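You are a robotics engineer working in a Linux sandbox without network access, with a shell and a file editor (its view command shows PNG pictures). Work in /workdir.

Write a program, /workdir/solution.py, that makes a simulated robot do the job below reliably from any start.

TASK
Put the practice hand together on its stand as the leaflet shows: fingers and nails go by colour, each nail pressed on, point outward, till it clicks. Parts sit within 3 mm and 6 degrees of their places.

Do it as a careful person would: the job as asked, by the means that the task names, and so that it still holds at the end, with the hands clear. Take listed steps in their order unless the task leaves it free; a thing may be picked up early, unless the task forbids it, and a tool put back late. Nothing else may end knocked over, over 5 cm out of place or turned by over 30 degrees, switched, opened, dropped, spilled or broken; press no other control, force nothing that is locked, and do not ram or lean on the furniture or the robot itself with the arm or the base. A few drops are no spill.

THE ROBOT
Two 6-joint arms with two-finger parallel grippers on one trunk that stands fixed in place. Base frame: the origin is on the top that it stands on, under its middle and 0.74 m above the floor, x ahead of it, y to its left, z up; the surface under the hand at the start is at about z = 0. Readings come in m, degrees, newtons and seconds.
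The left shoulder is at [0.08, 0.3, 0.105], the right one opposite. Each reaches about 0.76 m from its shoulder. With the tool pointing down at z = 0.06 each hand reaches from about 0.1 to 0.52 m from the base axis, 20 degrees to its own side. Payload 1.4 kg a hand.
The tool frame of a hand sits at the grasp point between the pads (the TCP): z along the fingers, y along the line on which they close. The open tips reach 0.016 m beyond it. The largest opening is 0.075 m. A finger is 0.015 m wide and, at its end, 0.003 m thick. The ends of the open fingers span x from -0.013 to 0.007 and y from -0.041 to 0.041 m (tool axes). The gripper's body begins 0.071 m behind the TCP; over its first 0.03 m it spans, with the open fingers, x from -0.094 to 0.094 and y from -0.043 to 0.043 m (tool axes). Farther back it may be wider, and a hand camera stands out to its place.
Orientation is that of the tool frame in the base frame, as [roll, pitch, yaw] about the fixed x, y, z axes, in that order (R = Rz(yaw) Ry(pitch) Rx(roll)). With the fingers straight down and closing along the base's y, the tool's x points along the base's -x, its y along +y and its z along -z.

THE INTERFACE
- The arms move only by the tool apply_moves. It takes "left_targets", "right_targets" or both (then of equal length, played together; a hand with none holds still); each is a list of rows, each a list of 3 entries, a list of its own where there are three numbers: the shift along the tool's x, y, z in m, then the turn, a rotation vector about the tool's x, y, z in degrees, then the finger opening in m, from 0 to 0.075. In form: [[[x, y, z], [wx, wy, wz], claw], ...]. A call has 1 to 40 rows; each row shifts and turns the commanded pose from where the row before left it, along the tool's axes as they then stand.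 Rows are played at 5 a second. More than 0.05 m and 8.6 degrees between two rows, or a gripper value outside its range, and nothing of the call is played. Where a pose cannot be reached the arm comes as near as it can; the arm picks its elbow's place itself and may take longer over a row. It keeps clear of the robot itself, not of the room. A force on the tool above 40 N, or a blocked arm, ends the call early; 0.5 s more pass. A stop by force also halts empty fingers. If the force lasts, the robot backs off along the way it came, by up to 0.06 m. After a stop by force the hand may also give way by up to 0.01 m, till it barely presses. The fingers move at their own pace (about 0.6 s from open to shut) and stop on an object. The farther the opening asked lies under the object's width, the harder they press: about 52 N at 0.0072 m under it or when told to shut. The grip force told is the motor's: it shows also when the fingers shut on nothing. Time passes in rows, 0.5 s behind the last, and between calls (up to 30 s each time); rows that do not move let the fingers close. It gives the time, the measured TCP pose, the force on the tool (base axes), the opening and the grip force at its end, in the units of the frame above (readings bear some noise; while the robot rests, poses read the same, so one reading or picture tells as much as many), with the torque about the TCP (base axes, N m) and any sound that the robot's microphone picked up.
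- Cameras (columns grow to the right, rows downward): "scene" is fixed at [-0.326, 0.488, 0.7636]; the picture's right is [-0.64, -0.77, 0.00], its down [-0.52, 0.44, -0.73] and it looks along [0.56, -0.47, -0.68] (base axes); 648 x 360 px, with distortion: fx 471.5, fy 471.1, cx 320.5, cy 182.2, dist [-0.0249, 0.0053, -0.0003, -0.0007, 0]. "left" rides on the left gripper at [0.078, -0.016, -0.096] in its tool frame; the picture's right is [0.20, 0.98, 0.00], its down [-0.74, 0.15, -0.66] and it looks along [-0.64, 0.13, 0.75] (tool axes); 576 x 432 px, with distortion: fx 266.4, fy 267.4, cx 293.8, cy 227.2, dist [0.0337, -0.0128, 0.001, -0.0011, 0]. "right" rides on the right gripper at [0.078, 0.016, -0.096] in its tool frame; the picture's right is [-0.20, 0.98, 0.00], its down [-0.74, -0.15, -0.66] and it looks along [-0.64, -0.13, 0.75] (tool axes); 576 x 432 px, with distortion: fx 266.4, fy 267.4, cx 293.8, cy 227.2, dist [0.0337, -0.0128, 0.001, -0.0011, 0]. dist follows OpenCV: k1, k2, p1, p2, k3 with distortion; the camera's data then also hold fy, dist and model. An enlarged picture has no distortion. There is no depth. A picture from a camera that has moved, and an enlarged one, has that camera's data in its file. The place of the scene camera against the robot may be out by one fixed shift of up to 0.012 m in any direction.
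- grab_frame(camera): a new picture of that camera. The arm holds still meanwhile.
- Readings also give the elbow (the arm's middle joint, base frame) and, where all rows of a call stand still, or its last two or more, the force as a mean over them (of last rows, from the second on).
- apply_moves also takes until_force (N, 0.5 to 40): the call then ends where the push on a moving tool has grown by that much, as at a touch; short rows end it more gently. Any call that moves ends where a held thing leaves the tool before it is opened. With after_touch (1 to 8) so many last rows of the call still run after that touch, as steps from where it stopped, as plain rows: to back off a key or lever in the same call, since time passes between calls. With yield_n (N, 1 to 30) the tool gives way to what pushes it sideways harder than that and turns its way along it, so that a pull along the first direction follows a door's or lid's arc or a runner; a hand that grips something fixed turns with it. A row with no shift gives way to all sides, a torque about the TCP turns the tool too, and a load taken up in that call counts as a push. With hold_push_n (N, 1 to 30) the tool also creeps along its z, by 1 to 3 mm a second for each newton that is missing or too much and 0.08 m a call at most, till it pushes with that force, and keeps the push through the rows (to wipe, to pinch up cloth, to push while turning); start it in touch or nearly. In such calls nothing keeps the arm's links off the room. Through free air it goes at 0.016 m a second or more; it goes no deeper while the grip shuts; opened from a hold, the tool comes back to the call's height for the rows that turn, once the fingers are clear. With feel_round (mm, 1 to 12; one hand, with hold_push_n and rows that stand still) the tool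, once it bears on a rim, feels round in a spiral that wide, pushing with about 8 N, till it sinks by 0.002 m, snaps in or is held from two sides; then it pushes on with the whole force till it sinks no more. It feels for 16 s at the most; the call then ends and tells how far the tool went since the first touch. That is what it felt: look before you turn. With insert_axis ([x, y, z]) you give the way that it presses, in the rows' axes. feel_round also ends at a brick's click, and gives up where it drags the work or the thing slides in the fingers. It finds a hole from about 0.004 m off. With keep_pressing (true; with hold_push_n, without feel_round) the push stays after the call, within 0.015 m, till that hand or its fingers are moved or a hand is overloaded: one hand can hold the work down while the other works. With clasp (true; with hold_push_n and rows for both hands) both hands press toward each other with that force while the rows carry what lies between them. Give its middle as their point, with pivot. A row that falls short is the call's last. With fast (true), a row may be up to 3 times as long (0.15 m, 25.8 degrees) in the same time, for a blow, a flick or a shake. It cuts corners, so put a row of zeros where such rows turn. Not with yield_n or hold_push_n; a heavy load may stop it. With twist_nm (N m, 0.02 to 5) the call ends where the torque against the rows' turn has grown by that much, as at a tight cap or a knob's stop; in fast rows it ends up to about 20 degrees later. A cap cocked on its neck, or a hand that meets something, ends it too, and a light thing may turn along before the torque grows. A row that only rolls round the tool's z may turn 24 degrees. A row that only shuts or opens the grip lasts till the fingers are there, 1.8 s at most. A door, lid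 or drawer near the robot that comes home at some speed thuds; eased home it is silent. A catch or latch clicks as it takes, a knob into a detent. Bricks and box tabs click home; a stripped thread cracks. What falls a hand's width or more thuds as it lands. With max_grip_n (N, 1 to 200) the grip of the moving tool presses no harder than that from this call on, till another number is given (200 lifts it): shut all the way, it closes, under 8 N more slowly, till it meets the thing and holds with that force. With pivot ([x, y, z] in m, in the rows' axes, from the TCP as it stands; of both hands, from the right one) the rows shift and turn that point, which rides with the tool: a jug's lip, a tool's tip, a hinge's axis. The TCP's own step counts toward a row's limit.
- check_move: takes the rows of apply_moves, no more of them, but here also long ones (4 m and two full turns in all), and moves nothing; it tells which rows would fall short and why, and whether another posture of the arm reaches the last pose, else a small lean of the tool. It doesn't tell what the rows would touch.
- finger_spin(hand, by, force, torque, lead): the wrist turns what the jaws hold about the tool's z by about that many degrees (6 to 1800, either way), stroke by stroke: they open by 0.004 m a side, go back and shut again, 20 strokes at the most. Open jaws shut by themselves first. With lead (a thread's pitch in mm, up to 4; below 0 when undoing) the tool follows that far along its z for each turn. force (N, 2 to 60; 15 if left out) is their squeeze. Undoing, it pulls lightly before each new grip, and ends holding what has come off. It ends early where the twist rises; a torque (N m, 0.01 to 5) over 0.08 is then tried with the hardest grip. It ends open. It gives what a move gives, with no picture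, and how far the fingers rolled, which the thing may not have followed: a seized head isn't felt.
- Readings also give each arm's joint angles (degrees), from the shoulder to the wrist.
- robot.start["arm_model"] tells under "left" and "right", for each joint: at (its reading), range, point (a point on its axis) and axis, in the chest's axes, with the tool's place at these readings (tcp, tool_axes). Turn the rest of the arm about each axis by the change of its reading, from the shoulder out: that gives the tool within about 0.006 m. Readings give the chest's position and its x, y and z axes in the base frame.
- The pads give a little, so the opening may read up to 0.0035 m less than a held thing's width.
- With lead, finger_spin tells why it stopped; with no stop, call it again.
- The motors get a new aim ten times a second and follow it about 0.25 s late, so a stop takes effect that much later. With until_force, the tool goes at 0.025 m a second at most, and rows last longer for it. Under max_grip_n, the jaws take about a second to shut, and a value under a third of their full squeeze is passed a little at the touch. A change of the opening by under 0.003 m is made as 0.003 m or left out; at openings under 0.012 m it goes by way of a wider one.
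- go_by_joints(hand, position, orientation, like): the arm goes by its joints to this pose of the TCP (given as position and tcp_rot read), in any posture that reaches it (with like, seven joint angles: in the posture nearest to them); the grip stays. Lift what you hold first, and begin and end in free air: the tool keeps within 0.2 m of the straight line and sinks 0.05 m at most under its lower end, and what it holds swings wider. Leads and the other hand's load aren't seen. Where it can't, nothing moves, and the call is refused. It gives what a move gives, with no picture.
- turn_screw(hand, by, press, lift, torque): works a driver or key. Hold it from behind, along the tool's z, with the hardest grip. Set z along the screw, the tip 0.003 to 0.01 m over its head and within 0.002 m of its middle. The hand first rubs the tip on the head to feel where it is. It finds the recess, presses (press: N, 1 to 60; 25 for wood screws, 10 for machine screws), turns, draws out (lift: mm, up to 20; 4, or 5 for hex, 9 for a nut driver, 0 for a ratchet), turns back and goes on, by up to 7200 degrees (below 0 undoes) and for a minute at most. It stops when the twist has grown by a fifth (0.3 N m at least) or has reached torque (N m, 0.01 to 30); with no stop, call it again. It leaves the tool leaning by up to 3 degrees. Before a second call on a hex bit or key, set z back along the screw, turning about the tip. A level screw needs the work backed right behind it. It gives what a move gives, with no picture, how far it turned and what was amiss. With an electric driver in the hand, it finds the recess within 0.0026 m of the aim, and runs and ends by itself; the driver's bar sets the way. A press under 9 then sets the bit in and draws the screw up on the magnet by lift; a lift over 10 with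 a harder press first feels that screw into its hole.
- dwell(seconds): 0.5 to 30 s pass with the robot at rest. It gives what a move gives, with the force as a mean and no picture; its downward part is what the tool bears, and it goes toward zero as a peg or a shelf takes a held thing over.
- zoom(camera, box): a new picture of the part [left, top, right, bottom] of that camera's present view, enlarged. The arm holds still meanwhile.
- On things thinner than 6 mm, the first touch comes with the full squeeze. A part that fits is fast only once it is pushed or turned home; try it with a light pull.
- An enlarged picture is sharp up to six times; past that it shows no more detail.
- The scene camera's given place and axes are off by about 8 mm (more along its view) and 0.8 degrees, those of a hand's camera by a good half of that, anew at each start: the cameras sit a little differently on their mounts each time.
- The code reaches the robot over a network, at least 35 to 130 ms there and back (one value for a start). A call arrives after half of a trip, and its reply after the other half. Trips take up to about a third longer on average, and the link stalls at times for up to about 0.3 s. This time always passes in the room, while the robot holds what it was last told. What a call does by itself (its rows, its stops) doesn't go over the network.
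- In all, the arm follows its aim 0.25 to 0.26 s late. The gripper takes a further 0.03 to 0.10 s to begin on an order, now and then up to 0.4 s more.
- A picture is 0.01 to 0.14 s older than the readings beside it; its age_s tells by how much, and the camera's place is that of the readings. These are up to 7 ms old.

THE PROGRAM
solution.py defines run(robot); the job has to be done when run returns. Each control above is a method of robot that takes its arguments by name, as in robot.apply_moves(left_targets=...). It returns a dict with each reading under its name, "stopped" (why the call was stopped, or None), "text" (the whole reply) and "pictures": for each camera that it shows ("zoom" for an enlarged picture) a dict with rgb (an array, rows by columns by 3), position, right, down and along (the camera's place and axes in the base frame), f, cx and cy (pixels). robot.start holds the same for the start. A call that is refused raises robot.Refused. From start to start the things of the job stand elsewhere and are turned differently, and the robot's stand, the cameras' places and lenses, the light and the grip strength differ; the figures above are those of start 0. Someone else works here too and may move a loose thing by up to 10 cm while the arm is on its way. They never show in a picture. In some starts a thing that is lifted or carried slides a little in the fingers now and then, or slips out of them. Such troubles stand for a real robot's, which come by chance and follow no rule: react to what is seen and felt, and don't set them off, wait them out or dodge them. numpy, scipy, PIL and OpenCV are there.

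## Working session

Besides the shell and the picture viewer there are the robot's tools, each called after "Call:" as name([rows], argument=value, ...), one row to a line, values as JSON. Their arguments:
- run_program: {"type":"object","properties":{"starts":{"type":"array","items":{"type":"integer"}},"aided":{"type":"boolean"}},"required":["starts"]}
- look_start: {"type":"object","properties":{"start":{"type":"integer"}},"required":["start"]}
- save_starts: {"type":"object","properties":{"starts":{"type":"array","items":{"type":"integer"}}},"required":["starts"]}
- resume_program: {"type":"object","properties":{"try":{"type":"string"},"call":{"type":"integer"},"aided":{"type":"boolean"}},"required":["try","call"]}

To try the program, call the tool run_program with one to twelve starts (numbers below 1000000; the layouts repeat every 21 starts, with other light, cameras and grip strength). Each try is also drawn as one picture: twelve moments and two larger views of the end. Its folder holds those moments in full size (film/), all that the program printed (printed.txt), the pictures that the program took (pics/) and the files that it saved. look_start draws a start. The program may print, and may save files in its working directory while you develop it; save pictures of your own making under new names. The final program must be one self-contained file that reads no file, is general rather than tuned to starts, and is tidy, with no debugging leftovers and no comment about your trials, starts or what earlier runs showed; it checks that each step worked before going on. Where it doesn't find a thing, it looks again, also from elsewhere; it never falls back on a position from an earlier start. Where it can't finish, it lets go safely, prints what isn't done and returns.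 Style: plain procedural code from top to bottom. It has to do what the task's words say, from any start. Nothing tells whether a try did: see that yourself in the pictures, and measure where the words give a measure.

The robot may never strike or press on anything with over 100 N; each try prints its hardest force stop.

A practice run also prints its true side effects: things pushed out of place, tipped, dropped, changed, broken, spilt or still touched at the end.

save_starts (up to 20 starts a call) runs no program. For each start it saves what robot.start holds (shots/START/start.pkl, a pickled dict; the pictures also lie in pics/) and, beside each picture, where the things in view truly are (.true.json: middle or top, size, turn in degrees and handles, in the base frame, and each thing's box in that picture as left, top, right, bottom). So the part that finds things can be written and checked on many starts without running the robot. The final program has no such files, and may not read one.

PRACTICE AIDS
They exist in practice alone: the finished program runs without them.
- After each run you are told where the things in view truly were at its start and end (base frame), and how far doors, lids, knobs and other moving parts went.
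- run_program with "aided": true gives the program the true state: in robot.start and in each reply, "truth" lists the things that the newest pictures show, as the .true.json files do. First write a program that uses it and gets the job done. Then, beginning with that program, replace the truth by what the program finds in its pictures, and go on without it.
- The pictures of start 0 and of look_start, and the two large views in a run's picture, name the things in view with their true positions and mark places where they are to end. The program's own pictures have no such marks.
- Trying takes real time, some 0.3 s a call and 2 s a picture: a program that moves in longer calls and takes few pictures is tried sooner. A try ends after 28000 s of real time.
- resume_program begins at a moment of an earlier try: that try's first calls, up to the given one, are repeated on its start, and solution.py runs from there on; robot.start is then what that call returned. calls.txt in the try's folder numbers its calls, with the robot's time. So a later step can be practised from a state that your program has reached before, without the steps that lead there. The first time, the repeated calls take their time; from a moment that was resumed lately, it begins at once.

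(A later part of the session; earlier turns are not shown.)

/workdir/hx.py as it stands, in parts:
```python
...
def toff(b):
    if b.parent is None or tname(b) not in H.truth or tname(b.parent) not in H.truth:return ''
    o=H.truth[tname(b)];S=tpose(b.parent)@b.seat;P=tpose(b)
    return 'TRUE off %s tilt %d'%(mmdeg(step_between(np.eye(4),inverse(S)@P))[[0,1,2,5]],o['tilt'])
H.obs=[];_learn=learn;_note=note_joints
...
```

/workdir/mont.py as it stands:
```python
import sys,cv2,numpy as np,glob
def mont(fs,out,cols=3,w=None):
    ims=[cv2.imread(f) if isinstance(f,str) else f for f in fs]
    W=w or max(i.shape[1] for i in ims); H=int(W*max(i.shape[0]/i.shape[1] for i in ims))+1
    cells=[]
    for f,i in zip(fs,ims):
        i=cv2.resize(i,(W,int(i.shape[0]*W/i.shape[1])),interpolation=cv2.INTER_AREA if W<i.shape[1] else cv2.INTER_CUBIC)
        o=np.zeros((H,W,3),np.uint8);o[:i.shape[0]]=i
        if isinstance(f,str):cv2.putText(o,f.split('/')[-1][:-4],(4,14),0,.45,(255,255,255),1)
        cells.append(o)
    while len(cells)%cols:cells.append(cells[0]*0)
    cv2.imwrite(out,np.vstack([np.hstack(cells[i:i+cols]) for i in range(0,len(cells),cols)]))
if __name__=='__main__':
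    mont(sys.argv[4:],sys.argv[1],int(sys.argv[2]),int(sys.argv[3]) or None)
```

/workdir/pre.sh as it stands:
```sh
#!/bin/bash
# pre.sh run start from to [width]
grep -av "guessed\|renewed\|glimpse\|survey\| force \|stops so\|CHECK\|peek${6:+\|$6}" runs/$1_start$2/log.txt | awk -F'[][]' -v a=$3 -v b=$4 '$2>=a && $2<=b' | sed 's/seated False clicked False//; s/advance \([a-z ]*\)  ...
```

```bash
cd /workdir && cmp solution.py release_7.py && echo same; for d in runs/069_start*; do echo "== ${d##*start} $(cat $d/printed.txt | tail -1)"; grep -a "DONE" $d/log.txt | tail -11 | sed 's/^\[[0-9]*\] DONE //; s/ TRUE off//; s/  */ /g; s/\[ /[/; s/ \]/]/; s/ finger/F/; s/ nail/N/; s/ tilt /t/' | tr '\n' ';'; echo; done
```

```text
same
== 549 
palm [-1. 0.8 0. -1.]t0;redF [-0.1 -0.4 -0.5 0.8]t0;yellowF [-0.6 -0.8 -0.5 -0.2]t0;greenF [-0.7 -0.9 -0.5 0.5]t0;blueF [-0.8 -0.8 -0.5 -1.2]t0;purpleF [-0.3 -1.3 -0.5 -1.]t0;redN [-0.2 0.2 1.8 -3.]t1;yellowN [-0.1 0. 0.8 -1.]t1;greenN [0.4 -0.1 0.8 -1.]t0;blueN [0.5 -0.5 0.8 0.]t0;purpleN [-0.8 -0.5 0.8 3.]t0;
== 550 
palm [-0.3 1. 0. 2.]t0;redF [-0.2 1.3 -0.5 -1.2]t0;yellowF [1.1 -0.1 -0.5 -0.2]t0;greenF [0.8 -0.2 -0.5 -1.5]t0;blueF [0.3 -0. -0.5 -1.2]t0;purpleF [-0.2 -0.3 -0.5 -2.]t0;redN [0.6 -0.2 1.8 -1.]t2;yellowN [-0.9 -0. 1.8 -0.]t1;greenN [-1. -0.6 1.8 2.]t0;blueN [-0.9 -0.4 1.8 -0.]t1;purpleN [0.2 -0.1 0.8 1.]t0;
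== 551 
palm [-0.4 0.9 0. -0.]t0;redF [-0.4 -0.1 -0.5 0.8]t0;yellowF [-0.2 -0.2 -0.5 0.8]t0;greenF [-0.9 0.9 -0.5 0.5]t0;blueF [-0.5 0.2 -0.5 0.8]t0;purpleF [-0.9 -0.5 -0.5 -1.]t0;redN [0.3 0.3 1.8 -1.]t5;yellowN [0.3 0.3 1.8 1.]t0;greenN [-0.3 -1.2 1.8 1.]t3;blueN [-0.7 -0.5 1.8 1.]t1;purpleN [0.3 0.4 1.8 1.]t1;
== 552 
palm [-1.1 -0.1 0. -0.]t0;redF [0.1 0.6 -0.5 -0.2]t0;yellowF [0.9 0.1 -0.5 -1.2]t0;greenF [-0.2 0.1 -0.5 -1.5]t0;blueF [-1.2 -0.3 -0.5 -1.2]t0;purpleF [-1.5 0.1 -0.5 0.]t0;redN [-0.2 0.2 1.8 -1.]t1;yellowN [-0.1 0. 0.8 -0.]t1;greenN [-0.3 -1.1 0.8 2.]t2;blueN [0.1 -0.7 0.8 0.]t1;purpleN [0.2 -0.5 1.8 -0.]t4;
== 553 
palm [-0.5 -0.1 0. 0.]t0;redF [0.6 0.8 -0.5 -1.2]t0;yellowF [1.2 -0.1 -0.5 -0.2]t0;greenF [0.9 -0.1 -0.5 -0.5]t0;blueF [0.6 -0.2 -0.5 0.8]t0;purpleF [-0.6 -0.6 -0.5 0.]t0;redN [-0.1 -0.2 0.8 0.]t1;yellowN [0.3 -0.3 1.8 -0.]t1;greenN [0. -0.1 0.8 -1.]t0;blueN [0.1 -0.7 0.8 1.]t0;purpleN [0.1 0.1 1.8 0.]t0;
== 554 
palm [-1. -0.5 0. -1.]t0;redF [1.2 1.4 -0.5 -1.2]t0;yellowF [1.2 -0.5 -0.5 0.8]t0;greenF [-0.2 0.3 -0.5 0.5]t0;blueF [0.4 0.3 -0.5 -0.2]t0;purpleF [-0.9 -0. -0.5 -1.]t0;redN [0.5 -0.2 1.8 -1.]t1;yellowN [-0.2 -0.3 1.8 -1.]t1;greenN [1. -1.1 1.8 -1.]t1;blueN [-0.6 -0.5 1.8 1.]t0;purpleN [-0.2 0.3 1.8 1.]t1;
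== 555 
palm [-0.4 0.4 0. -0.]t0;redF [0.3 1.3 -0.5 0.8]t0;yellowF [0.2 0.8 -0.5 -0.2]t0;greenF [-0.8 0.6 -0.5 -1.5]t0;blueF [0.1 0.4 -0.5 -1.2]t0;purpleF [-0.8 0.6 -0.5 -0.]t0;redN [0.3 -0.9 1.8 -1.]t3;yellowN [-0.8 -1. 0.8 1.]t0;greenN [0.1 -1. 1.8 2.]t1;blueN [0.1 -1.2 1.8 0.]t1;purpleN [0.6 -1.2 1.8 0.]t1;
== 556 
palm [-0.7 0.6 0. 0.]t0;redF [-0.3 0. -0.5 -0.2]t0;yellowF [-0.2 -0.5 -0.5 -0.2]t0;greenF [-0.2 -0.6 -0.5 1.5]t0;blueF [-0.5 0.7 -0.5 0.8]t0;purpleF [-0.6 0.2 -0.5 -0.]t0;redN [0.1 -0.6 0.8 0.]t0;yellowN [0.4 0.4 1.8 1.]t1;greenN [0.1 -0.4 1.8 -0.]t1;blueN [-0.7 -0.5 0.8 2.]t1;purpleN [0.3 -0.6 0.8 1.]t1;
== 559 
palm [-0.5 1.1 0. -1.]t0;redF [-0.4 0.5 -0.5 1.8]t0;yellowF [0.2 -0.1 -0.5 0.8]t0;greenF [-1.5 -0.8 -0.5 -1.5]t0;blueF [-1.6 -0.1 -0.5 -0.2]t0;purpleF [-1.3 -1.2 -0.5 -1.]t0;redN [0.6 -0.6 1.8 -2.]t0;yellowN [0.5 -0.1 0.8 -2.]t0;greenN [0. 0.4 1.8 2.]t1;blueN [0.2 -0.3 0.8 -0.]t0;purpleN [0.3 -0.1 0.8 1.]t1;
== 560 
palm [-1.4 1. 0. 1.]t0;redF [-0.3 -0.2 -0.5 -2.2]t0;yellowF [0.5 -0. -0.5 1.8]t0;greenF [-0.9 0.1 -0.5 -2.5]t0;blueF [-0.3 -0.5 -0.5 1.8]t0;purpleF [-0.1 -0.3 -0.5 0.]t0;redN [0.3 -0.2 0.8 0.]t0;yellowN [0.4 -0.5 0.8 0.]t2;greenN [0. -0.1 0.8 0.]t0;blueN [0.8 0. 1.8 -0.]t2;purpleN [-0.4 0.4 1.8 1.]t0;
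== 561 
palm [-1. 0.7 0. 0.]t0;redF [0.1 1.5 -0.5 -0.2]t0;yellowF [-0.1 0.8 -0.5 -0.2]t0;greenF [-0.6 0. -0.5 0.5]t0;blueF [-0.3 -0.8 -0.5 -1.2]t0;purpleF [-0.4 -0.2 -0.5 1.]t0;redN [-0.3 -0.6 0.8 2.]t0;yellowN [0.3 -1. 0.8 -0.]t2;greenN [0.7 -0.7 1.8 0.]t0;blueN [-0.5 -0.3 0.8 1.]t0;purpleN [0.3 -0.6 1.8 -1.]t2;
== 562 
palm [-0.1 -0.1 0. -0.]t0;redF [0.6 1.5 -0.5 1.8]t0;yellowF [0.2 0.9 -0.5 0.8]t0;greenF [-1.5 0.2 -0.5 -0.5]t0;blueF [-0.5 0.9 -0.5 -1.2]t0;purpleF [-1. 0.1 -0.5 1.]t0;redN [-0.2 -0.2 0.8 -1.]t0;yellowN [-0.2 -0.5 1.8 -0.]t1;greenN [0.4 -0.1 0.8 0.]t0;blueN [0.1 -0.7 1.8 -0.]t2;purpleN [0.6 -0.5 -0.2 -1.]t0;
```

```bash
cd /workdir && grep -a "INWAY\|DONE\|pick \|pinch\|drag \|stopped short\|held up\|free way" runs/069_start550/log.txt | sed 's/  */ /g; s/\[ /[/g; s/ \]/]/g' | cut -c1-175 | head -90
```

```text
[115] pinch left merit 1.9 opening 54 [0.2 -77.1 22.6 91.8 0.3 130.5] [[-0. -70.6 15.5]]
[131] INWAY [-1.9 0.9 -5.] at [693.6 144.3 40.7 -36.5 0.6 130.1] q [-10.5 67.4 30.8 35.9 19.4 19.7] aim [-0. -0.5 2.2 -1.2 0. 0.1]
[133] pinch left merit 1.8 opening 60 [0.3 -77.8 21.8 91.5 1.4 130.7] [[-0. -71.3 14.8]]
[164] pick left [-0. -45.4 18.9 90. 0. 171.] cost 2.1
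[189] pick right [0. -47.6 18.6 -90. 0. -171.] cost 0.7
[208] SETBACK the right arm stopped short
[210] pick right [0. -47.6 18.6 -90. 0. -171.] cost 1.7
[245] INWAY [-11. -4.1 -10.4] at [538.9 -68.7 64.6 -85.3 2.3 -170.7] q [19.3 60.5 28.2 85.1 -8.1 101.3] aim [0.5 -1.5 3.8 -0.6 -0.8 0.7]
[261] pick right [0. -47.6 18.6 -90. 0. -171.] cost 1.6
[297] DONE palm TRUE off [-0.3 -0.4 0. -1.] tilt 0
[302] pick right [-2.2 27.2 19. -90. 8. 180.] cost 1.0
[334] INWAY [1.9 0.8 5.2] at [447.8 -11. 51.8 -23.5 8.4 -179.3] q [31.6 50.6 48.5 72.8 -5.3 51.8] aim [0.3 1.9 0.6 -1.3 0.4 0.4]
[355] pick right [0. 33.6 18.5 90. 0. -153.] cost 0.5
[454] DONE red finger TRUE off [-0.8 0.6 -0.5 -0.2] tilt 0
[458] pick left [-0. 41.2 19.4 -90. 0. 162.] cost 0.8
[530] DONE yellow finger TRUE off [0.4 0.8 -0.5 -0.2] tilt 0
[546] pick left [-4.3 43.3 19.7 -90. 16. 180.] cost 1.6
[588] pick left [-2.3 48.4 19.8 90. -8. -162.] cost 1.5
[600] SETBACK the left arm finds no free way
[600] pick right [-2.3 40.4 19.8 -90. 8. -162.] cost 1.7
[627] SETBACK the right arm stopped short
[629] pick right [0. 37.9 17.9 -90. 0. -144.] cost 2.4
[634] SETBACK the right arm stopped short
[636] pick right [-4.6 39.7 20.9 90. -16. 144.] cost 2.5
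[658] SETBACK the right arm stopped short
[678] pick left [0. 49.7 18.5 90. 0. -153.] cost 0.8
[724] DONE green finger TRUE off [-0.1 -0.4 -0.5 -0.5] tilt 0
[726] pick left [0. 39.4 18. -90. 0. 180.] cost 1.4
[755] pick left [-2.2 43.1 19.6 90. -8. -171.] cost 0.4
[798] DONE blue finger TRUE off [-0.5 -0.5 -0.5 -0.2] tilt 0
[803] pick left [0. 32.7 18. 90. 0. 180.] cost 4.6
[829] pick right [-0. 26.9 19.2 90. 0. 144.] cost 3.1
[871] INWAY [1. 1. 5.4] at [561.3 49.2 48.9 62.7 -7.4 144.4] q [34.7 61.7 32.1 49.5 -10.5 -30.6] aim [0. 0.4 -1.6 0.5 -0.3 -0.1]
[900] DONE purple finger TRUE off [-0.2 -0. -0.5 -0.] tilt 0
[910] pinch left merit 1.8 opening 42 [0.8 0.2 12. 0.8 -1.4 177.9] [[0. 0. 2.5]]
[937] INWAY [-0.1 0. -10.6] at [276.7 -51.5 33.7 -34.8 -0.3 180.] q [-55.7 44.9 62.4 73.9 0.2 -18.6] aim [0. 3.5 1.2 -2.6 0.1 0.]
[939] pinch left merit 1.8 opening 39 [0.6 0.3 12. -0.4 -1.6 178.1] [[-0.2 0. 2.5]]
[952] INWAY [-1.3 1.8 -10.4] at [277.7 -53.2 33.5 -35.7 0.1 -179.5] q [-55.7 46.3 60.1 75.5 -0.1 -17.9] aim [0.2 3.6 1.9 -2. -0.3 0.4]
[954] pinch left merit 1.8 opening 43 [1. 0.2 11.9 -0.3 -1.4 178.6] [[0.1 0. 2.4]]
[968] INWAY [1.1 -1.2 -6.7] at [275.7 -50.5 29.8 -35.7 0.2 -179.5] q [-55.9 45.4 62.5 73.9 -0.1 -17.9] aim [0.2 3.2 1.1 -2.3 -0.5 0.3]
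[969] pinch left merit 1.8 opening 44 [0.7 0.2 12. 0.2 -1.5 177.9] [[-0. 0. 2.5]]
[983] INWAY [-0.3 0.3 -10.9] at [276.8 -51.9 34.1 -35.6 -0. -179.6] q [-55.6 45.6 61.2 74.9 0.2 -18.] aim [0.2 3.4 1.6 -2.5 0.4 0.1]
[984] pinch left merit 1.8 opening 41 [0.8 0.2 12. 0.1 -1.4 178.3] [[-0. 0. 2.4]]
[998] INWAY [-1.1 1. -10.6] at [277.6 -52.5 33.7 -35.5 -0.2 -179.9] q [-55.8 45.5 61.4 74.4 0.2 -18.] aim [0.1 3.8 1.2 -1.8 0.6 0.1]
[999] pinch left merit 1.8 opening 40 [1.2 0.3 12. 1. -1.5 178.] [[0.5 0. 2.5]]
[1014] INWAY [-0.3 0.4 -10.5] at [277.3 -52.2 33.6 -34.5 0. -179.9] q [-55.7 45.4 61.6 74.4 -0. -19.] aim [0.2 3.6 1.7 -2.4 0.1 0.2]
[1015] pinch left merit 1.8 opening 42 [1. 0.2 12. 0.3 -1.5 178.6] [[0.1 0. 2.5]]
[1029] INWAY [0.5 -0. -10.6] at [276.2 -51.6 33.7 -35.2 -0.2 -179.7] q [-55.6 45.2 61.9 74.4 0.3 -18.3] aim [0.3 3.8 0.9 -2.3 -0. 0.3]
[1031] pinch right merit 1.8 opening 43 [-1.2 0.2 11.9 180. 1.5 -178.] [[0.2 -0. 2.5]]
[1056] INWAY [-1. -0.3 -10.7] at [276.2 -49.7 33.9 143.9 2.3 -178.8] q [58.7 17.5 104.9 58.9 1.1 -88.7] aim [-0.4 3.5 1.9 -2.7 -1.3 -0.9]
[1057] pinch left merit 1.8 opening 42 [1. 0.2 11.9 0.1 -1.1 178.1] [[0.2 0. 2.4]]
[1082] INWAY [0.4 -0.5 -10.5] at [276.5 -51.2 33.5 -35.6 0.2 -179.7] q [-56. 45.4 61.5 74.7 -0.2 -18.] aim [0.1 4. 0.8 -2.1 0.3 0.3]
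[1083] pinch right merit 1.8 opening 43 [-1.5 0.2 11.9 179.7 1.2 -178.] [[-0.1 0. 2.4]]
[1108] INWAY [-0.7 0.2 -10.5] at [275.7 -50.1 33.6 143.8 2.1 -178.7] q [58.8 17.2 105.2 58.5 1.2 -88.6] aim [-0.4 3.5 1.5 -2.5 -1.2 -0.7]
[1109] pinch right merit 1.8 opening 44 [0.8 0.2 11.9 0.5 -1.1 177.8] [[0. 0. 2.4]]
[1130] INWAY [0.6 -1.1 -10.5] at [276.4 -50.3 33.6 -35.4 -1.7 -179.5] q [42.6 18.1 103.9 58.5 -0.1 74.7] aim [-0.4 3.6 1.5 -2.6 1.5 -0.1]
[1131] pinch right merit 1.8 opening 37 [-1.3 0.2 11.9 -179.5 1.1 -178.1] [[0.1 -0. 2.4]]
[1152] INWAY [-1.6 -1.5 -10.2] at [276.8 -48.5 33.3 144.3 2.1 -179.3] q [58.4 17.5 104.7 58.6 0.6 -89.4] aim [-0.3 3.2 2. -2.4 -1.2 -0.7]
[1153] pinch left merit 1.8 opening 41 [0.8 0.1 11.9 -0.6 -0.9 178.5] [[-0.1 0. 2.4]]
[1178] INWAY [-0.2 1.1 -10.9] at [276.9 -52.5 34. -36.5 -0.2 -180.] q [-55.8 45.4 61.5 74.4 0.1 -17.1] aim [0.1 3.5 1.1 -2.1 -0.4 0.4]
[1179] pinch right merit 1.8 opening 42 [0.8 0.2 11.9 -0.2 -1.1 178.2] [[0. 0. 2.4]]
[1203] INWAY [0.7 0. -10.6] at [276.2 -51.5 33.7 -35.9 -0.7 -179.7] q [42.5 17. 105.3 57.2 -0.1 75.] aim [-0.2 3.4 1.4 -3. 1.2 0.1]
[1204] pinch left merit 1.8 opening 39 [0.3 0.2 11.9 -0. -1.1 177.7] [[-0.4 0. 2.4]]
[1227] INWAY [0.2 1.3 -10.9] at [276.2 -52.5 34. -36. -0.4 179.1] q [-55.9 44.1 63.6 72.6 -0. -17.7] aim [0.2 3.7 0.7 -1.7 -0.7 0.1]
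[1229] pinch right merit 1.8 opening 39 [0.8 0.2 11.9 0.4 -1. 177.2] [[0.2 0. 2.4]]
[1252] INWAY [0.3 -0.5 -10.1] at [276.7 -50.9 33.2 -35.2 -1.1 179.5] q [43.1 17.5 104.7 57.6 0.9 74.8] aim [-0.3 3.5 1.6 -2.7 1.1 -0.]
[1253] pinch right merit 1.8 opening 42 [0.5 0.2 11.9 -0.3 -0.9 177.7] [[-0.2 0. 2.4]]
[1267] INWAY [-0.1 -0.7 -9.8] at [276.7 -50.7 32.9 -36.2 -0. 179.9] q [42.6 16.5 106. 56.2 0.2 75.5] aim [0.1 3.8 1.4 -2.3 0.3 -0.]
[1269] pinch right merit 1.8 opening 40 [-1.1 0.1 11.8 -179.7 0.8 -178.3] [[0.3 -0. 2.3]]
[1289] INWAY [-0.4 -0.2 -10.4] at [275.6 -49.8 33.4 144.2 1.8 -178.3] q [59. 17. 105.6 58. 1.6 -88.7] aim [-0.7 3.5 1.7 -2.6 -1.2 -0.8]
[1291] pinch right merit 1.8 opening 40 [0.8 0.2 11.9 -0. -1.2 178.] [[0.1 0. 2.4]]
[1311] INWAY [-0.2 -1.8 -10.3] at [277.3 -49.6 33.4 -36. -1.4 -179.1] q [42.3 18.2 103.9 58.2 -0.6 75.] aim [0.2 3.5 1.7 -2.3 0.8 0.3]
[1312] pinch left merit 1.8 opening 42 [0.8 0.1 11.9 -0. -0.7 178.5] [[-0.1 0. 2.4]]
[1335] INWAY [-0.1 1. -10.8] at [276.8 -52.5 33.9 -36. 0.5 -179.5] q [-56.1 46.2 60.2 75.6 -0.4 -17.8] aim [0.2 4.1 0.8 -2. -0.8 0.7]
[1337] pinch right merit 1.8 opening 40 [-1.8 0.2 11.8 -180. 0.9 -177.2] [[-0.2 0. 2.4]]
[1362] INWAY [-0.3 -0. -10.3] at [275.1 -49.7 33.4 143.8 1.5 -178.2] q [59. 16.8 105.8 57.6 1.7 -88.2] aim [-0.1 3.3 1.8 -2.7 -1.1 -0.5]
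[1363] pinch right merit 1.8 opening 43 [0.9 0.1 11.9 0.5 -0.8 178.2] [[0.1 0. 2.4]]
[1397] pick right [-0. -0.6 16.2 -90. 0. 162.] cost 0.7
[1412] pinch right merit 1.9 opening 37 [7.7 0.2 8.8 0.5 -1.5 -138.5] [[0.5 0. 2.4]]
[1452] pick right [-0. -2.1 15.9 -90. 0. 171.] cost 0.6
[1534] DONE red nail TRUE off [0.2 -0.2 1.8 -2.] tilt 3
[1552] pick left [0. -7.8 15.2 -90. 0. -153.] cost 1.9
[1587] pick left [-0. -2.1 15.9 -90. 0. 171.] cost 0.6
[1639] DONE yellow nail TRUE off [-0.1 0.8 1.8 0.] tilt 2
[1654] pick left [0. 0.1 15.5 90. 0. -171.] cost 1.1
[1732] DONE green nail TRUE off [0.1 0. 1.8 2.] tilt 2
[1744] pick right [0. -7.8 15.2 -90. 0. -153.] cost 1.7
[1782] pick left [-2.2 0.1 16. 90. -8. -171.] cost 1.2
[1846] DONE blue nail TRUE off [0.3 -0.4 1.8 -1.] tilt 1
[1860] pick left [0. -7.8 15.2 -90. 0. -153.] cost 5.8
```

```bash
cd /workdir && grep -a -B32 "DONE red nail" runs/069_start551/log.txt | head -34 | grep -av " force \|TEXT" | sed 's/  */ /g; s/\[ /[/g; s/ \]/]/g' | cut -c1-150; echo; grep -a -B40 "DONE purple nail" runs/069_start552/log.txt | head -42 | grep -av " force \|TEXT" | sed 's/  */ /g; s/\[ /[/g; s/ \]/]/g' | cut -c1-150
```

```text
[633] fit 117 left red finger m1.00 n41 s0.9 [0.1 -0.2 0.2 0.1 -0.1 0.1]
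[637] fit 118 left red finger m0.91 n21 s1.0 [-0.4 0.3 -0.1 0.1 0.1 0.1]
[640] before [0. 0.1 4.9 -0.1 1. -0.4] TRUE off [-0.1 -0.2 6.8 -1.] tilt 5
[644] step 7 False [0.1 0. 4. -0.2 1.2 -0.4] TRUE off [-0.1 -0.2 5.8 -1.] tilt 6
[648] step 10 False [0.1 -0. 3.6 -0.2 1.2 -0.4] TRUE off [-0.1 -0.2 5.8 -1.] tilt 6
[652] step 12.5 False [0.5 -0. 3.4 -0.2 1.1 -0.3] TRUE off [-0.1 -0.2 4.8 -1.] tilt 6
[656] step 15 False [0.6 0.4 1.7 -0.3 1.3 -0.3] TRUE off [-0.1 -0.2 3.8 -1.] tilt 6
[656] fit 119 left red nail m0.77 n36 s0.5 [-0.2 -0.3 0. -0.9 0.6 0.3]
[660] step 18 False [0.6 -0.1 0.2 -1.4 1.3 -0.1] TRUE off [-0.1 -0.2 1.8 -1.] tilt 6
[660] fit 120 left red nail m0.79 n37 s0.2 [-0. -0. -0. -0.2 0.3 0.1]
[664] step 22 False [0.5 -0.1 0.1 -1.7 1.5 0.] TRUE off [-0.1 -0.2 1.8 -1.] tilt 6
[664] fit 121 left red nail m0.72 n34 s0.2 [0. 0. 0.1 -0.3 0.4 0.1]
[669] step 26 True [0.5 0. -0.1 -2.3 1.7 0.1] TRUE off [0.8 0.3 0.8 -1.] tilt 6
[669] pressed 0 0.5 True [0.5 0. -0.1 -2.3 1.7 0.1] TRUE off [0.8 0.3 0.8 -1.] tilt 6
[672] fit 122 left red finger m1.00 n19 s0.6 [-0.3 0.2 0. 0. -0.1 -0.8]
[672] fit 123 left red nail m0.86 n62 s0.5 [0. 0.2 0.2 0.6 0.4 -0.2]
[672] review red nail [-0.1 0.1 0. 0.3 0.6 -0.2] TRUE off [0.3 0.3 1.8 -1.] tilt 5
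[672] DONE red nail TRUE off [0.3 0.3 1.8 -1.] tilt 5
--

[1220] advance purple nail [-267.8 -109.9 -13.3 -24.4 2.2 -6.7] seated False clicked False T [284. 41. 6.] yaw -38 tilt 24
[1220] pick right [-0. -7.2 15.7 90. 0. 144.] cost 1.7
[1232] fit 212 right purple nail m0.93 n67 s0.7 [0.4 0.3 -0. 0.2 -0.4 -0.]
[1234] fit 213 right purple nail m0.90 n65 s0.9 [0.4 0.1 0.1 0.1 -0.3 0.]
[1235] home 0 [-0. -0. -3.1] [0.2 -0.1 1.2 -0.8 0.3 -0.1]
[1239] shut 13.899999999999999 T [284. 41. 6.] yaw -36 tilt 24
[1240] fit 214 right purple nail m0.74 n40 s1.1 [0.4 0.3 0.1 -2.6 -4. 1.3]
[1240] deliver [1.3 -7.8 15.3 90.7 4.7 144.8] seat 1.8 rest 3.0 [259. 35. -24. 0.]
[1240] peek purple nail 0.47 best 10 0.47
[1244] fit 215 right purple finger m1.00 n59 s1.0 [-0.7 -0.8 -0.5 -0.1 0.1 -0.1]
[1247] fit 216 right purple nail m0.77 n41 s0.6 [-0.1 -0.1 0. -0.4 -0.1 0.8]
[1247] fit 217 right purple finger m0.95 n41 s0.7 [-0.4 0.1 -0.3 -0. 0. -0.1]
[1255] fit 218 right purple finger m0.94 n29 s0.3 [-0. 0.1 -0.2 -0. 0. -0.1]
[1258] home 4 [-1.2 -1. 2.7] [-0.1 -1. 1.5 -0.5 0. -0.2]
[1264] before [-0.4 0.9 5.5 0. -0.2 0.5] TRUE off [0. 0.9 6.8 1.] tilt 0
[1268] step 7 False [0.2 1.5 6.3 0.2 -0.4 0.5] TRUE off [-0.4 0.4 5.8 0.] tilt 0
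[1272] step 10 False [-0.2 1.2 5.1 0.3 -0.6 0.5] TRUE off [0.2 -0.5 5.8 -0.] tilt 1
[1276] step 12.5 False [-0.5 1.2 4.4 0.5 -0.7 0.5] TRUE off [-0.3 -0.5 5.8 1.] tilt 1
[1281] step 15 False [-0.9 1.2 2.7 0.6 -1. 0.5] TRUE off [0.2 -0.5 3.8 -0.] tilt 1
[1281] fit 219 right purple nail m0.82 n23 s0.3 [-0.1 -0.1 0. 0.3 -0.2 0.2]
[1286] step 18 False [-1.3 1.1 2.8 1. -1.3 1.] TRUE off [0.2 -0.5 3.8 0.] tilt 2
[1286] fit 220 right purple nail m0.89 n25 s0.3 [-0.1 -0.1 0. 0.1 -0.1 0.2]
[1291] step 22 True [-1.3 0.2 0.7 1.3 -1.8 1.1] TRUE off [0.2 -0.5 1.8 0.] tilt 2
[1291] pressed 0 0.5 True [-1.3 0.2 0.7 1.3 -1.8 1.1] TRUE off [0.2 -0.5 1.8 0.] tilt 2
[1294] fit 221 right purple finger m0.88 n15 s0.5 [-0.1 0.2 -0. 0. -0.1 0.9]
[1294] fit 222 right purple nail m1.00 n46 s1.6 [0.2 0.9 1.2 0.3 -1.5 -0.4]
[1294] review purple nail [-0.2 0.7 0.3 0.5 -0.5 -0.3] TRUE off [0.2 -0.5 1.8 -0.] tilt 4
[1294] DONE purple nail TRUE off [0.2 -0.5 1.8 -0.] tilt 4
[1294] CHECKPOINT 989
```

```bash
cd /workdir && ./pre.sh 069 551 560 640 150 ' home\|TEXT' ; grep -a "fit 11[0-9] " runs/069_start551/log.txt | cut -c1-100; grep -a "^\[9[0-3][0-9]\]" runs/069_start550/log.txt | grep -av " home" | cut -c1-140; python3 mont.py v/a.png 4 390 runs/069_start551/f1{12,13,14,15,16,17,18,19,20,21,22,23}.jpg
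```

```text
[561] fit 103 purple finger m0.96 n74 s1.6
[565] shut 15.10 T [55. -112. 8.] yaw 59 tilt 0
[567] fit 104 purple finger m0.98 n53 s0.5
[567] deliver [3.7 27. 22.1 89.5 14.8 153.3] seat 0.7 rest 1.7 [151. -37. 0. 0.]
[576] fit 105 palm m0.94 n50 s0.4
[578] fit 106 purple finger m0.91 n49 s0.7
[578] fit 107 palm m0.94 n62 s0.7
[580] fit 108 palm m0.88 n60 s2.1
[591] fit 109 purple finger m0.88 n22 s0.6
[591] set in 0 0 [0.4 -0.5 -0.1 0.3 -0.4 -0.7] TRUE off [-0.4 -0.5 -0.5 0.] tilt 1
[595] fit 110 purple finger m0.98 n52 s1.0
[595] review purple finger [0.7 -1.5 0.5 0.6 0.4 -0.5] TRUE off [-0.4 -0.5 -0.5 0.] tilt 0
[595] advance purple finger [0.4 -0.2 0. 0.1 -0. -0.7] seated True clicked False T [319. 90. 20.] yaw -126 tilt 0
[595] DONE purple finger TRUE off [-0.4 -0.5 -0.5 0.] tilt 0
[602] examine red nail True 2.37 lead 0.41 [304.2 -125.4 4.2 -9.1 -24.2 -0.1] T [307. -125. 6.] yaw -9 tilt 24
[602] adv T [307. -125. 6.] yaw -9 tilt 24
[602] pick left [-0. -2.1 15.9 -90. 0. 171.] cost 0.6
[620] fit 112 red nail m0.93 n67 s2.6
[621] fit 113 red nail m0.92 n66 s1.0
[625] shut 14.0 T [307. -125. 6.] yaw -9 tilt 24
[626] fit 114 red nail m0.83 n38 s0.7
[626] deliver [-0.5 -1.8 15.6 -90.5 0.6 171.4] seat 0.3 rest 1.5 [279. -133. -24. 0.]
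[631] fit 115 red finger m1.00 n66 s0.8
[633] fit 116 red nail m0.79 n38 s2.4
[633] fit 117 red finger m1.00 n41 s0.9
[637] fit 118 red finger m0.91 n21 s1.0
[640] before [0. 0.1 4.9 -0.1 1. -0.4] TRUE off [-0.1 -0.2 6.8 -1.] tilt 5
[595] fit 110 right purple finger m0.98 n52 s1.0 [-0.8  1.4  0.2  0.7 -0.8  0.2]
[620] fit 112 left red nail m0.93 n67 s2.6 [ 1.1  3.  -1.9  0.4 -0.4  1.1]
[621] fit 113 left red nail m0.92 n66 s1.0 [-0.3  0.6 -0.1 -0.2 -0.1  0.2]
[626] fit 114 left red nail m0.83 n38 s0.7 [ 0.4  0.5  0.4 -0.1  1.  -0.1]
[631] fit 115 left red finger m1.00 n66 s0.8 [ 0.8  0.2  0.1  0.2 -0.1  0. ]
[633] fit 116 left red nail m0.79 n38 s2.4 [ 0.6  0.8 -0.5  4.5 -4.7  0.3]
[633] fit 117 left red finger m1.00 n41 s0.9 [ 0.1 -0.2  0.2  0.1 -0.1  0.1]
[637] fit 118 left red finger m0.91 n21 s1.0 [-0.4  0.3 -0.1  0.1  0.1  0.1]
[656] fit 119 left red nail m0.77 n36 s0.5 [-0.2 -0.3  0.  -0.9  0.6  0.3]
[900] fit 158 right purple finger m1.00 n21 s1.3 [-0.6  0.3  0.8  1.3  5.2  0.2]
[900] review purple finger [ 0.8 -0.8  0.3 -0.2 -2.9 -0. ] TRUE off [-0.2 -0.  -0.5 -0. ] tilt 0
[900] advance purple finger [ 0.1 -0.2  0.   0.  -0.1 -0.3] seated True clicked False T [565.  50.  20.] yaw -28 tilt 0
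[900] DONE purple finger TRUE off [-0.2 -0.  -0.5 -0. ] tilt 0
[900] CHECKPOINT 681
[910] examine red nail True 2.65 lead 0.48 [275.6 -51.4  10.5 -35.1   0.9   1. ] T [275. -52.  12.] yaw -36 tilt 0
[910] guessed 159 m0.94 n50
[910] fit 160 right tip holder m0.75 n88 s1.5 [ 0.5 -1.2 -0.3 -0.1 -0.1  0.1]
[910] advance red nail [-114.1  124.9  -10.4    1.9    0.1 -100.5] seated False clicked False T [275. -52.  12.] yaw -36 tilt 0
[910] pinch left merit 1.8 opening 42 [  0.8   0.2  12.    0.8  -1.4 177.9] [[0.  0.  2.5]]
[932] fit 161 left red nail m0.95 n63 s0.9 [-0.3 -0.9  0.2 -0.1 -0.  -0.2]
[933] fit 162 left red nail m1.00 n65 s1.3 [0.4 0.2 0.2 0.2 0.2 0. ]
[937] INWAY [ -0.1   0.  -10.6] at [276.7 -51.5  33.7 -34.8  -0.3 180. ] q [-55.7  44.9  62.4  73.9   0.2 -18.6] aim [ 0.   3.5  1.2 -2.6  0
[937] SETBACK something is in the way of the left hand
[939] advance red nail [-114.4  124.7  -10.1    2.2    0.2 -100.7] seated False clicked False T [275. -52.  12.] yaw -36 tilt 0
[939] pinch left merit 1.8 opening 39 [  0.6   0.3  12.   -0.4  -1.6 178.1] [[-0.2  0.   2.5]]
```

View /workdir/v/a.png

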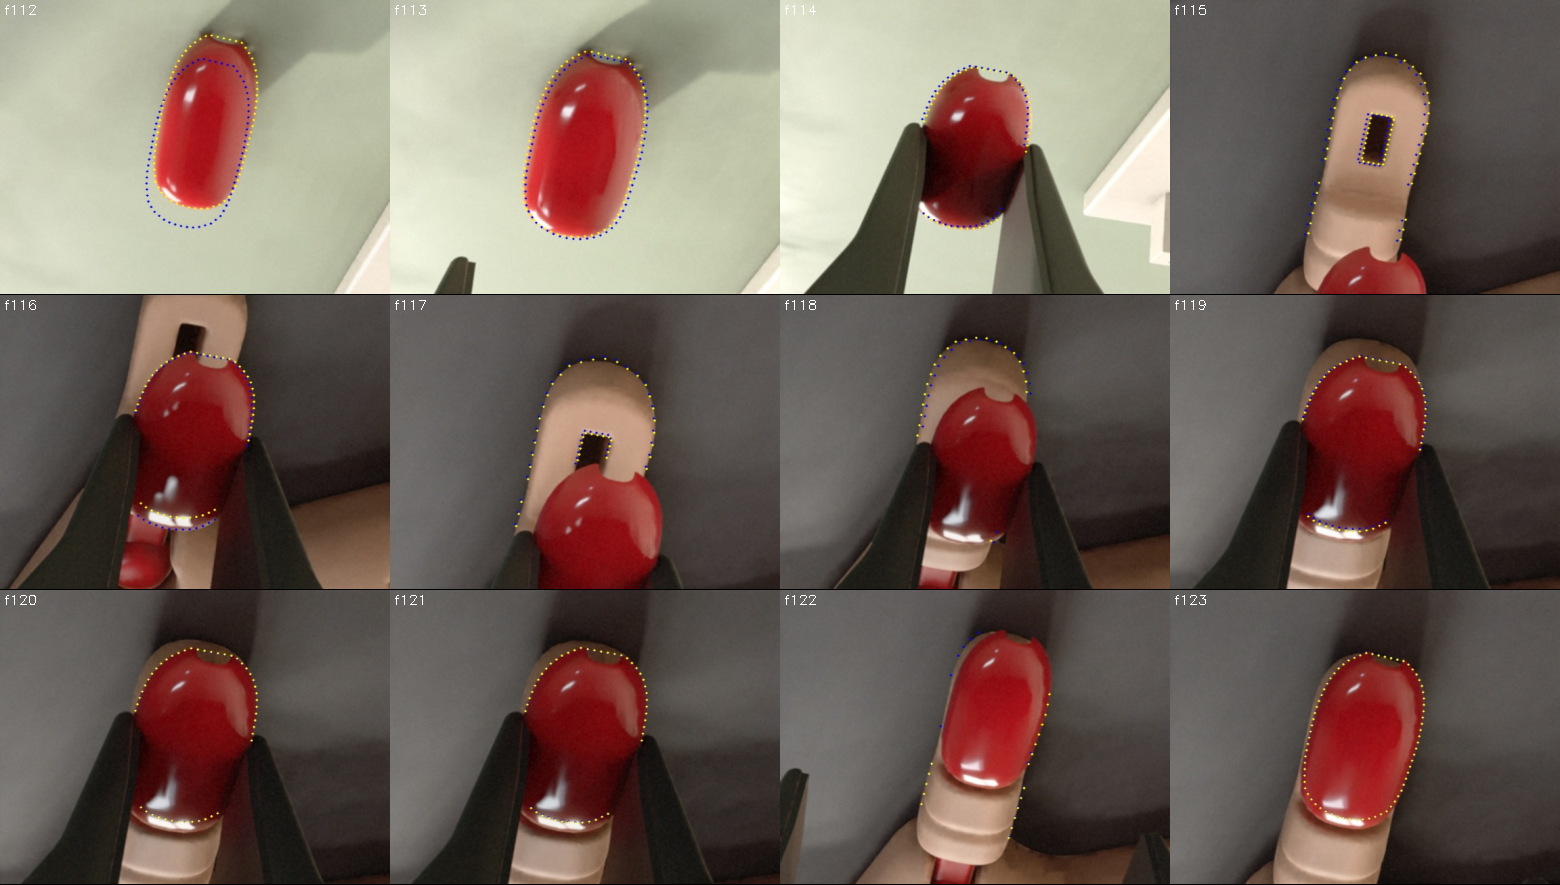

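```bash
cd /workdir && cat src/50_seeing.py; python3 mont.py v/b.png 4 390 runs/069_start550/f1{59,60,61,62}.jpg
```

```text
# ---------------------------------------------------------------- pictures

def picture_pose(picture):
    left, _, right = np.linalg.svd(np.array([picture["right"], picture["down"], picture["along"]]).T)
    return frame(left @ right, picture["position"])


def take_view(job, camera, window=None):
    """An undistorted picture of a window of a camera's view, or of all of it."""
    window = [0, 0, *camera.size] if window is None else window
    reply = listen(job, job.robot.zoom(camera=camera.name, box=[int(round(edge)) for edge in window]))
    picture = reply["pictures"]["zoom"]
    if camera.hand:
        note_joints(job, camera.hand, read_joints(camera.hand, picture_pose(picture) @ inverse(camera.nominal)))
    image = cv2.GaussianBlur(picture["rgb"].astype(np.float32) / 255, (0, 0), 0.7)
    return Record(camera=camera, image=image, focal=picture["f"], centre=np.array([picture["cx"], picture["cy"]]),
                  size=np.array(image.shape[1::-1]), pose=place_of(camera))


def project(lens, points):
    """Pixels of points that are given in the frame of a camera or view."""
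    return points[..., :2] / np.maximum(points[..., 2:], 1e-3) * lens.focal + lens.centre


def pixels_of(view, points):
    return project(view, carry(inverse(view.pose), points))


def within(lens, pixels, border=2):
    return ((pixels > border) & (pixels < lens.size - 1 - border)).all(-1)


def view_of(job, camera, points, margin):
    """A picture enlarged on points in the base frame, with a margin in m round them."""
    seen = carry(inverse(place_of(camera)), points)
    pixels = np.clip(project(camera, seen), 0, camera.size)
    low, high = pixels.min(0), pixels.max(0)
    border = margin * camera.focal / max(seen[:, Z].mean(), 0.05)
    half = camera.size / 2 * np.clip(((high - low + 2 * border) / camera.size).max(), 1 / 6, 1)
    middle = np.clip((low + high) / 2, half, camera.size - half)
    return take_view(job, camera, [*(middle - half), *(middle + half)])


def sample(image, pixels):
    """An image's values at any array of pixel places."""
    flat = pixels.reshape(-1, 2).astype(np.float32)
    padded = np.pad(flat, ((0, -len(flat) % 1024), (0, 0))).reshape(-1, 1024, 2)
    values = cv2.remap(image, padded, None, cv2.INTER_LINEAR, borderMode=cv2.BORDER_REPLICATE)
    return values.reshape((-1,) + image.shape[2:])[:len(flat)].reshape(pixels.shape[:-1] + image.shape[2:])


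def wide_view(job, camera, tiles):
    """All of a camera's view, put together from so many enlarged pictures a side."""
    view = Record(camera=camera, focal=camera.focal * tiles, centre=(camera.centre + 0.5) * tiles - 0.5,
                  size=camera.size.astype(int) * tiles)
    view.image = np.zeros((*view.size[::-1], 3), np.float32)
    for corner in np.stack(combinations(range(tiles), range(tiles)), -1):
        window = np.clip(np.r_[corner - 0.03, corner + 1.03] / tiles, 0, 1) * np.tile(camera.size, 2)
        tile = take_view(job, camera, window)
        scale = view.focal / tile.focal
        cv2.warpAffine(tile.image, np.c_[scale * np.eye(2), view.centre - scale * tile.centre], view.size.tolist(),
                       view.image, cv2.INTER_LINEAR, cv2.BORDER_TRANSPARENT)
    view.pose = place_of(camera)
    return view


def solids_of(body):
    return jaw_solids(body.hand.opening) if body.kind == "jaws" else body.shape.solids


def in_sight(job, eye, points, ignored=(), margin=0.4 * MM):
    """Whether no known thing lies between an eye and each point, all in the base frame."""
    clear = np.ones(len(points), bool)
    for body in job.bodies:
        if body.kind == "camera" or body.pose is None or any(body is other for other in ignored):
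            continue
        back = inverse(place_of(body))
        local_eye, local = carry(back, [eye])[0], carry(back, points)
        short = local + unit(local_eye - local) * (1.2 * MM + 3 * margin)
        for faces in solids_of(body):
            clear &= ~hides(faces, local_eye, short, margin)
    return clear


# ---------------------------------------------------------------- fitting shapes to pictures

def hull_outline(view, pose, part):
    """Evenly spaced points round a mark's outline, in the body's frame, and their outward normals."""
    pixels = project(view, carry(pose, part.corners))
    order = cv2.convexHull(pixels.astype(np.float32), returnPoints=False)[:, 0]
    following = np.roll(order, -1)
    sides = pixels[following] - pixels[order]
    ends = np.cumsum(length(sides))
    places = (np.arange(part.count) + 0.5) / part.count * ends[-1]
    side = np.searchsorted(ends, places)
    share = 1 - (ends[side] - places) / np.maximum(length(sides[side]), 1e-9)
    depths = carry(pose, part.corners)[:, Z]
    near, far = depths[order[side]], depths[following[side]]
    share = (share * near / (share * near + (1 - share) * far))[:, None]
    points = part.corners[order[side]] * (1 - share) + part.corners[following[side]] * share
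    kept = part.keep(points) if part.keep else np.ones(len(points), bool)
    return points[kept], unit(sides[side][kept, ::-1] * (1, -1))


def jaw_outline(view, pose, arm):
    counts = (5, 4, 4, 8, 2, 4, 7, 7)
    points, ahead = [], []
    for side in (-1, 1):
        corners = JAW_OUTLINE * MM * (1, side, 1) + (0, side * arm.opening / 2, 0)
        face_shows = arm.opening > 0.03 and arm.opening / 2 - side * arm.camera.nominal[Y, 3] > 0.012
        for start, end, count in zip(corners, corners[1:], counts if face_shows else counts[:5]):
            points += [start + (end - start) * (k + 0.5) / count for k in range(count)]
            ahead += [unit(end - start) * 0.1 * MM] * count
    points = np.array(points)
    along = unit(project(view, carry(pose, points + ahead)) - project(view, carry(pose, points)))
    return points, along[:, ::-1] * (1, -1)


def outline(job, view, body, pose):
    """The points of a body's marks that should show in a view, with normal, tone and noise of each."""
    if body.kind == "jaws":
        points, normals = jaw_outline(view, pose, body.hand)
        tones, noise = np.zeros((len(points), 3)), np.full(len(points), 0.15 * MM)
        shows = np.ones(len(points), bool)
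    else:
        parts = [hull_outline(view, pose, part) for part in body.shape.marks]
        counts = [len(part[0]) for part in parts]
        points, normals = (np.vstack(column) for column in zip(*parts))
        tones = np.repeat([part.tone for part in body.shape.marks], counts, 0)
        noise = np.repeat([part.noise for part in body.shape.marks], counts)
        eye = inverse(pose)[:3, 3]
        shows = in_sight(job, view.pose[:3, 3], carry(view.pose @ pose, points), [body])
        for faces in body.shape.solids:
            shows &= ~hides(faces, eye, points + unit(eye - points) * MM, -0.5 * MM)
    seen = carry(pose, points)
    shows &= within(view, project(view, seen), 4) & (seen[:, Z] > 0.03)
    return Record(points=points[shows], normals=normals[shows], tones=tones[shows], noise=noise[shows])


def find_edges(view, pixels, line, reach):
    """For each outline point, how far along its normal the best fitting edge lies, and its strength."""
    stride = max(0.5, reach.max() / 24)
    offsets = np.arange(-reach.max() - 2 * stride, reach.max() + 2.5 * stride, stride)
    across = pixels[:, None] + offsets[:, None] * line.normals[:, None]
    along = line.normals[:, None, ::-1] * (1, -1)
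    profiles = sum(sample(view.image, across + side * along) for side in (-1.5, 0, 1.5)) / 3
    inner, outer, offsets = profiles[:, :-4], profiles[:, 4:], offsets[2:-2]
    ratio = np.log((inner + 0.04) / (outer + 0.04))
    match = (unit(ratio) * line.tones[:, None]).sum(-1)
    match = np.where(line.tones.any(-1)[:, None], np.clip(3 * match - 0.2, 0, 1), 1)
    strength = length(np.sqrt(inner + 0.02) - np.sqrt(outer + 0.02)) * match
    favoured = strength * np.exp(-0.7 * (offsets / reach[:, None]) ** 2) * (np.abs(offsets) <= reach[:, None])
    best = np.clip(favoured.argmax(1), 1, len(offsets) - 2)
    before, peak, after = (strength[np.arange(len(best)), best + k] for k in (-1, 0, 1))
    fine = np.clip((before - after) / np.minimum(2 * (before - 2 * peak + after), -1e-6), -1, 1)
    return offsets[best] + stride * fine, peak


def pixel_slopes(view, pose, points):
    """Pixels of a body's points and their slopes by a nudge of its pose (points x 2 x 6)."""
    pixels = project(view, carry(nudged(pose, np.vstack([np.zeros(6), 1e-6 * np.eye(6)])), points))
    return pixels[0], np.moveaxis(pixels[1:] - pixels[0], 0, -1) / 1e-6


def best_offset(view, pixels, line, radius):
    """The shift in the picture, up to a radius, that lays an outline best on edges."""
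    stride = max(1.0, radius / 14)
    shifts = np.stack(combinations(*[np.arange(-radius, radius + stride, stride)] * 2), -1)
    image = np.log(cv2.GaussianBlur(view.image, (0, 0), stride) + 0.04)
    places, out = pixels + shifts[:, None], (1 + stride) * line.normals
    ratio = sample(image, places - out) - sample(image, places + out)
    steps = np.where(line.tones.any(-1), (ratio * line.tones).sum(-1), length(ratio))
    score = np.clip(steps, -0.1, 0.4).mean(1) * np.exp(-0.15 * (length(shifts) / radius) ** 2)
    return shifts[score.argmax()]


def fit_outline(job, view, body, expected, prior, start=None):
    """Fit a body's pose before the camera to the edges in a view, within what was expected."""
    pose, pull = expected if start is None else start, np.linalg.inv(prior)
    line = outline(job, view, body, pose)
    if len(line.points) < 12:
        return None
    if start is None:
        pixels, slopes = pixel_slopes(view, pose, line.points)
        middle = slopes.mean(0)
        scatter = middle @ prior @ middle.T
        offset = best_offset(view, pixels, line, np.clip(3.5 * np.sqrt(np.linalg.eigvalsh(scatter)[-1]), 4, 90))
        pose = nudged(pose, prior @ middle.T @ np.linalg.solve(scatter + np.eye(2), offset))
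    for reach in (2.5, 1.6, 1.0, 0.7, 0.5, 0.5):
        line = outline(job, view, body, pose)
        if len(line.points) < 12:
            return None
        scale = view.focal / carry(pose, line.points)[:, Z]
        noise = np.hypot(line.noise * scale, 0.4)
        pixels = project(view, carry(pose, line.points))
        offsets, strength = find_edges(view, pixels, line, np.maximum(reach * MM * scale, 3 * noise))
        targets = pixels + offsets[:, None] * line.normals
        trust = np.clip((strength - 0.015) / 0.05, 0, 1)
        for _ in range(3):
            pixels, slopes = pixel_slopes(view, pose, line.points)
            slopes = (slopes * line.normals[..., None]).sum(1)
            misses = ((targets - pixels) * line.normals).sum(1)
            weights = trust / (1 + (misses / (noise * 4 * reach)) ** 2) ** 2 / noise ** 2 / 4
            # A blurred edge may lie a little inside or outside the true one, all round alike.
            shared = weights @ slopes / (weights.sum() + (body.kind == "jaws") * 1e9 + 1 / 0.5 ** 2)
            information = (slopes - shared).T @ (weights[:, None] * slopes)
            urge = (slopes - shared).T @ (weights * misses)
            pose = nudged(pose, np.linalg.solve(information + pull, urge - pull @ step_between(expected, pose)))
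    away = step_between(expected, pose)
    information = information + 1e-4 * pull
    agree = (trust > 0.25) & (np.abs(misses) < 2.5 * noise)
    return Record(pose=pose, information=information, seen=nudged(pose, np.linalg.solve(information, pull @ away)),
                  surprise=np.sqrt(away @ pull @ away), match=agree.mean(), count=agree.sum(), middle=carry(pose, line.points).mean(0),
                  quality=np.mean(trust * np.exp(-0.5 * (misses / noise) ** 2)))


def tempered(fit):
    """A fit's information, with the errors that no number of edge points averages out."""
    sight = unit(fit.middle)
    errors = np.diag(spread(0.1, 0.1, 0.1, 0.25, 0.25, 0.25))
    errors[:, :3] += np.cross(errors[:, 3:], fit.pose[:3, 3] - fit.middle)
    errors = np.vstack([errors, np.r_[0.006 * length(fit.middle) * sight, 0, 0, 0]])
    return np.linalg.solve(np.eye(6) + fit.information @ errors.T @ errors, fit.information)


def observe(job, view, body, least_match=0.55):
    """Look for a body in a view where it is expected; if it is there, learn from it."""
    view.pose = place_of(view.camera)
    expected, _, prior = sighting(job, view.camera, body)
    fit = fit_outline(job, view, body, expected, prior)
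    if fit is None or fit.match < least_match or fit.surprise > 10 * fit.match:
        return False
    if fit.surprise > 4:
        loosen(job, body, (fit.surprise - 4) * (spread(1, 1, 1, 1, 1, 1) if body.hand else spread(1.5, 1.5, 0, 0, 0, 0.7)))
    learn(job, view.camera, body, fit.seen, tempered(fit))
    view.pose = place_of(view.camera)
    return True


def corners_of(body):
    return carry(place_of(body), body.shape.corners)


def doubt_of(job, camera, body):
    """How far off a body may be from where a camera expects it, in m."""
    return np.sqrt(np.trace(sighting(job, camera, body)[2][:2, :2]))


def marks_in_view(job, camera, body):
    view = Record(**{**vars(camera), "pose": place_of(camera)})
    return outline(job, view, body, inverse(view.pose) @ place_of(body))


def look_at(job, camera, body, **limits):
    """Take a picture of those marks of a body that should show, and learn from it if they do."""
    marks = marks_in_view(job, camera, body).points
    points = carry(place_of(body), marks) if len(marks) >= 12 else corners_of(body)
    return observe(job, view_of(job, camera, points, 5 * MM + 3 * doubt_of(job, camera, body)), body, **limits)


def calibrate_camera(job, arm):
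    """Find where a hand's camera sits, from how its own jaws look at three openings."""
    window = np.array([0.26, 0.28, 0.76, 0.78]) * np.tile(arm.camera.size, 2)
    for opening in (0.02, 0.045, WIDE_OPEN):
        set_opening(job, arm, opening)
        view = take_view(job, arm.camera, window)
        expected, _, prior = sighting(job, arm.camera, arm.jaws)
        line = outline(job, view, arm.jaws, expected)
        span = np.linspace(-1, 1, 25) * np.clip(3 * np.sqrt(np.trace(prior[:3, :3]) / 3), 1.5 * MM, 16 * MM)
        trials = shift(*combinations(span, span, span)) @ expected
        image = cv2.GaussianBlur(np.sqrt(view.image.mean(2)), (0, 0), 2.5)
        pixels = project(view, carry(trials, line.points))
        steps = np.abs(sample(image, pixels + 4 * line.normals) - sample(image, pixels - 4 * line.normals))
        fit = fit_outline(job, view, arm.jaws, expected, prior, trials[np.minimum(steps, 0.15).sum(1).argmax()])
        if fit and fit.match > 0.6 and fit.surprise < 6:
            learn(job, arm.camera, arm.jaws, fit.seen, fit.information)
```

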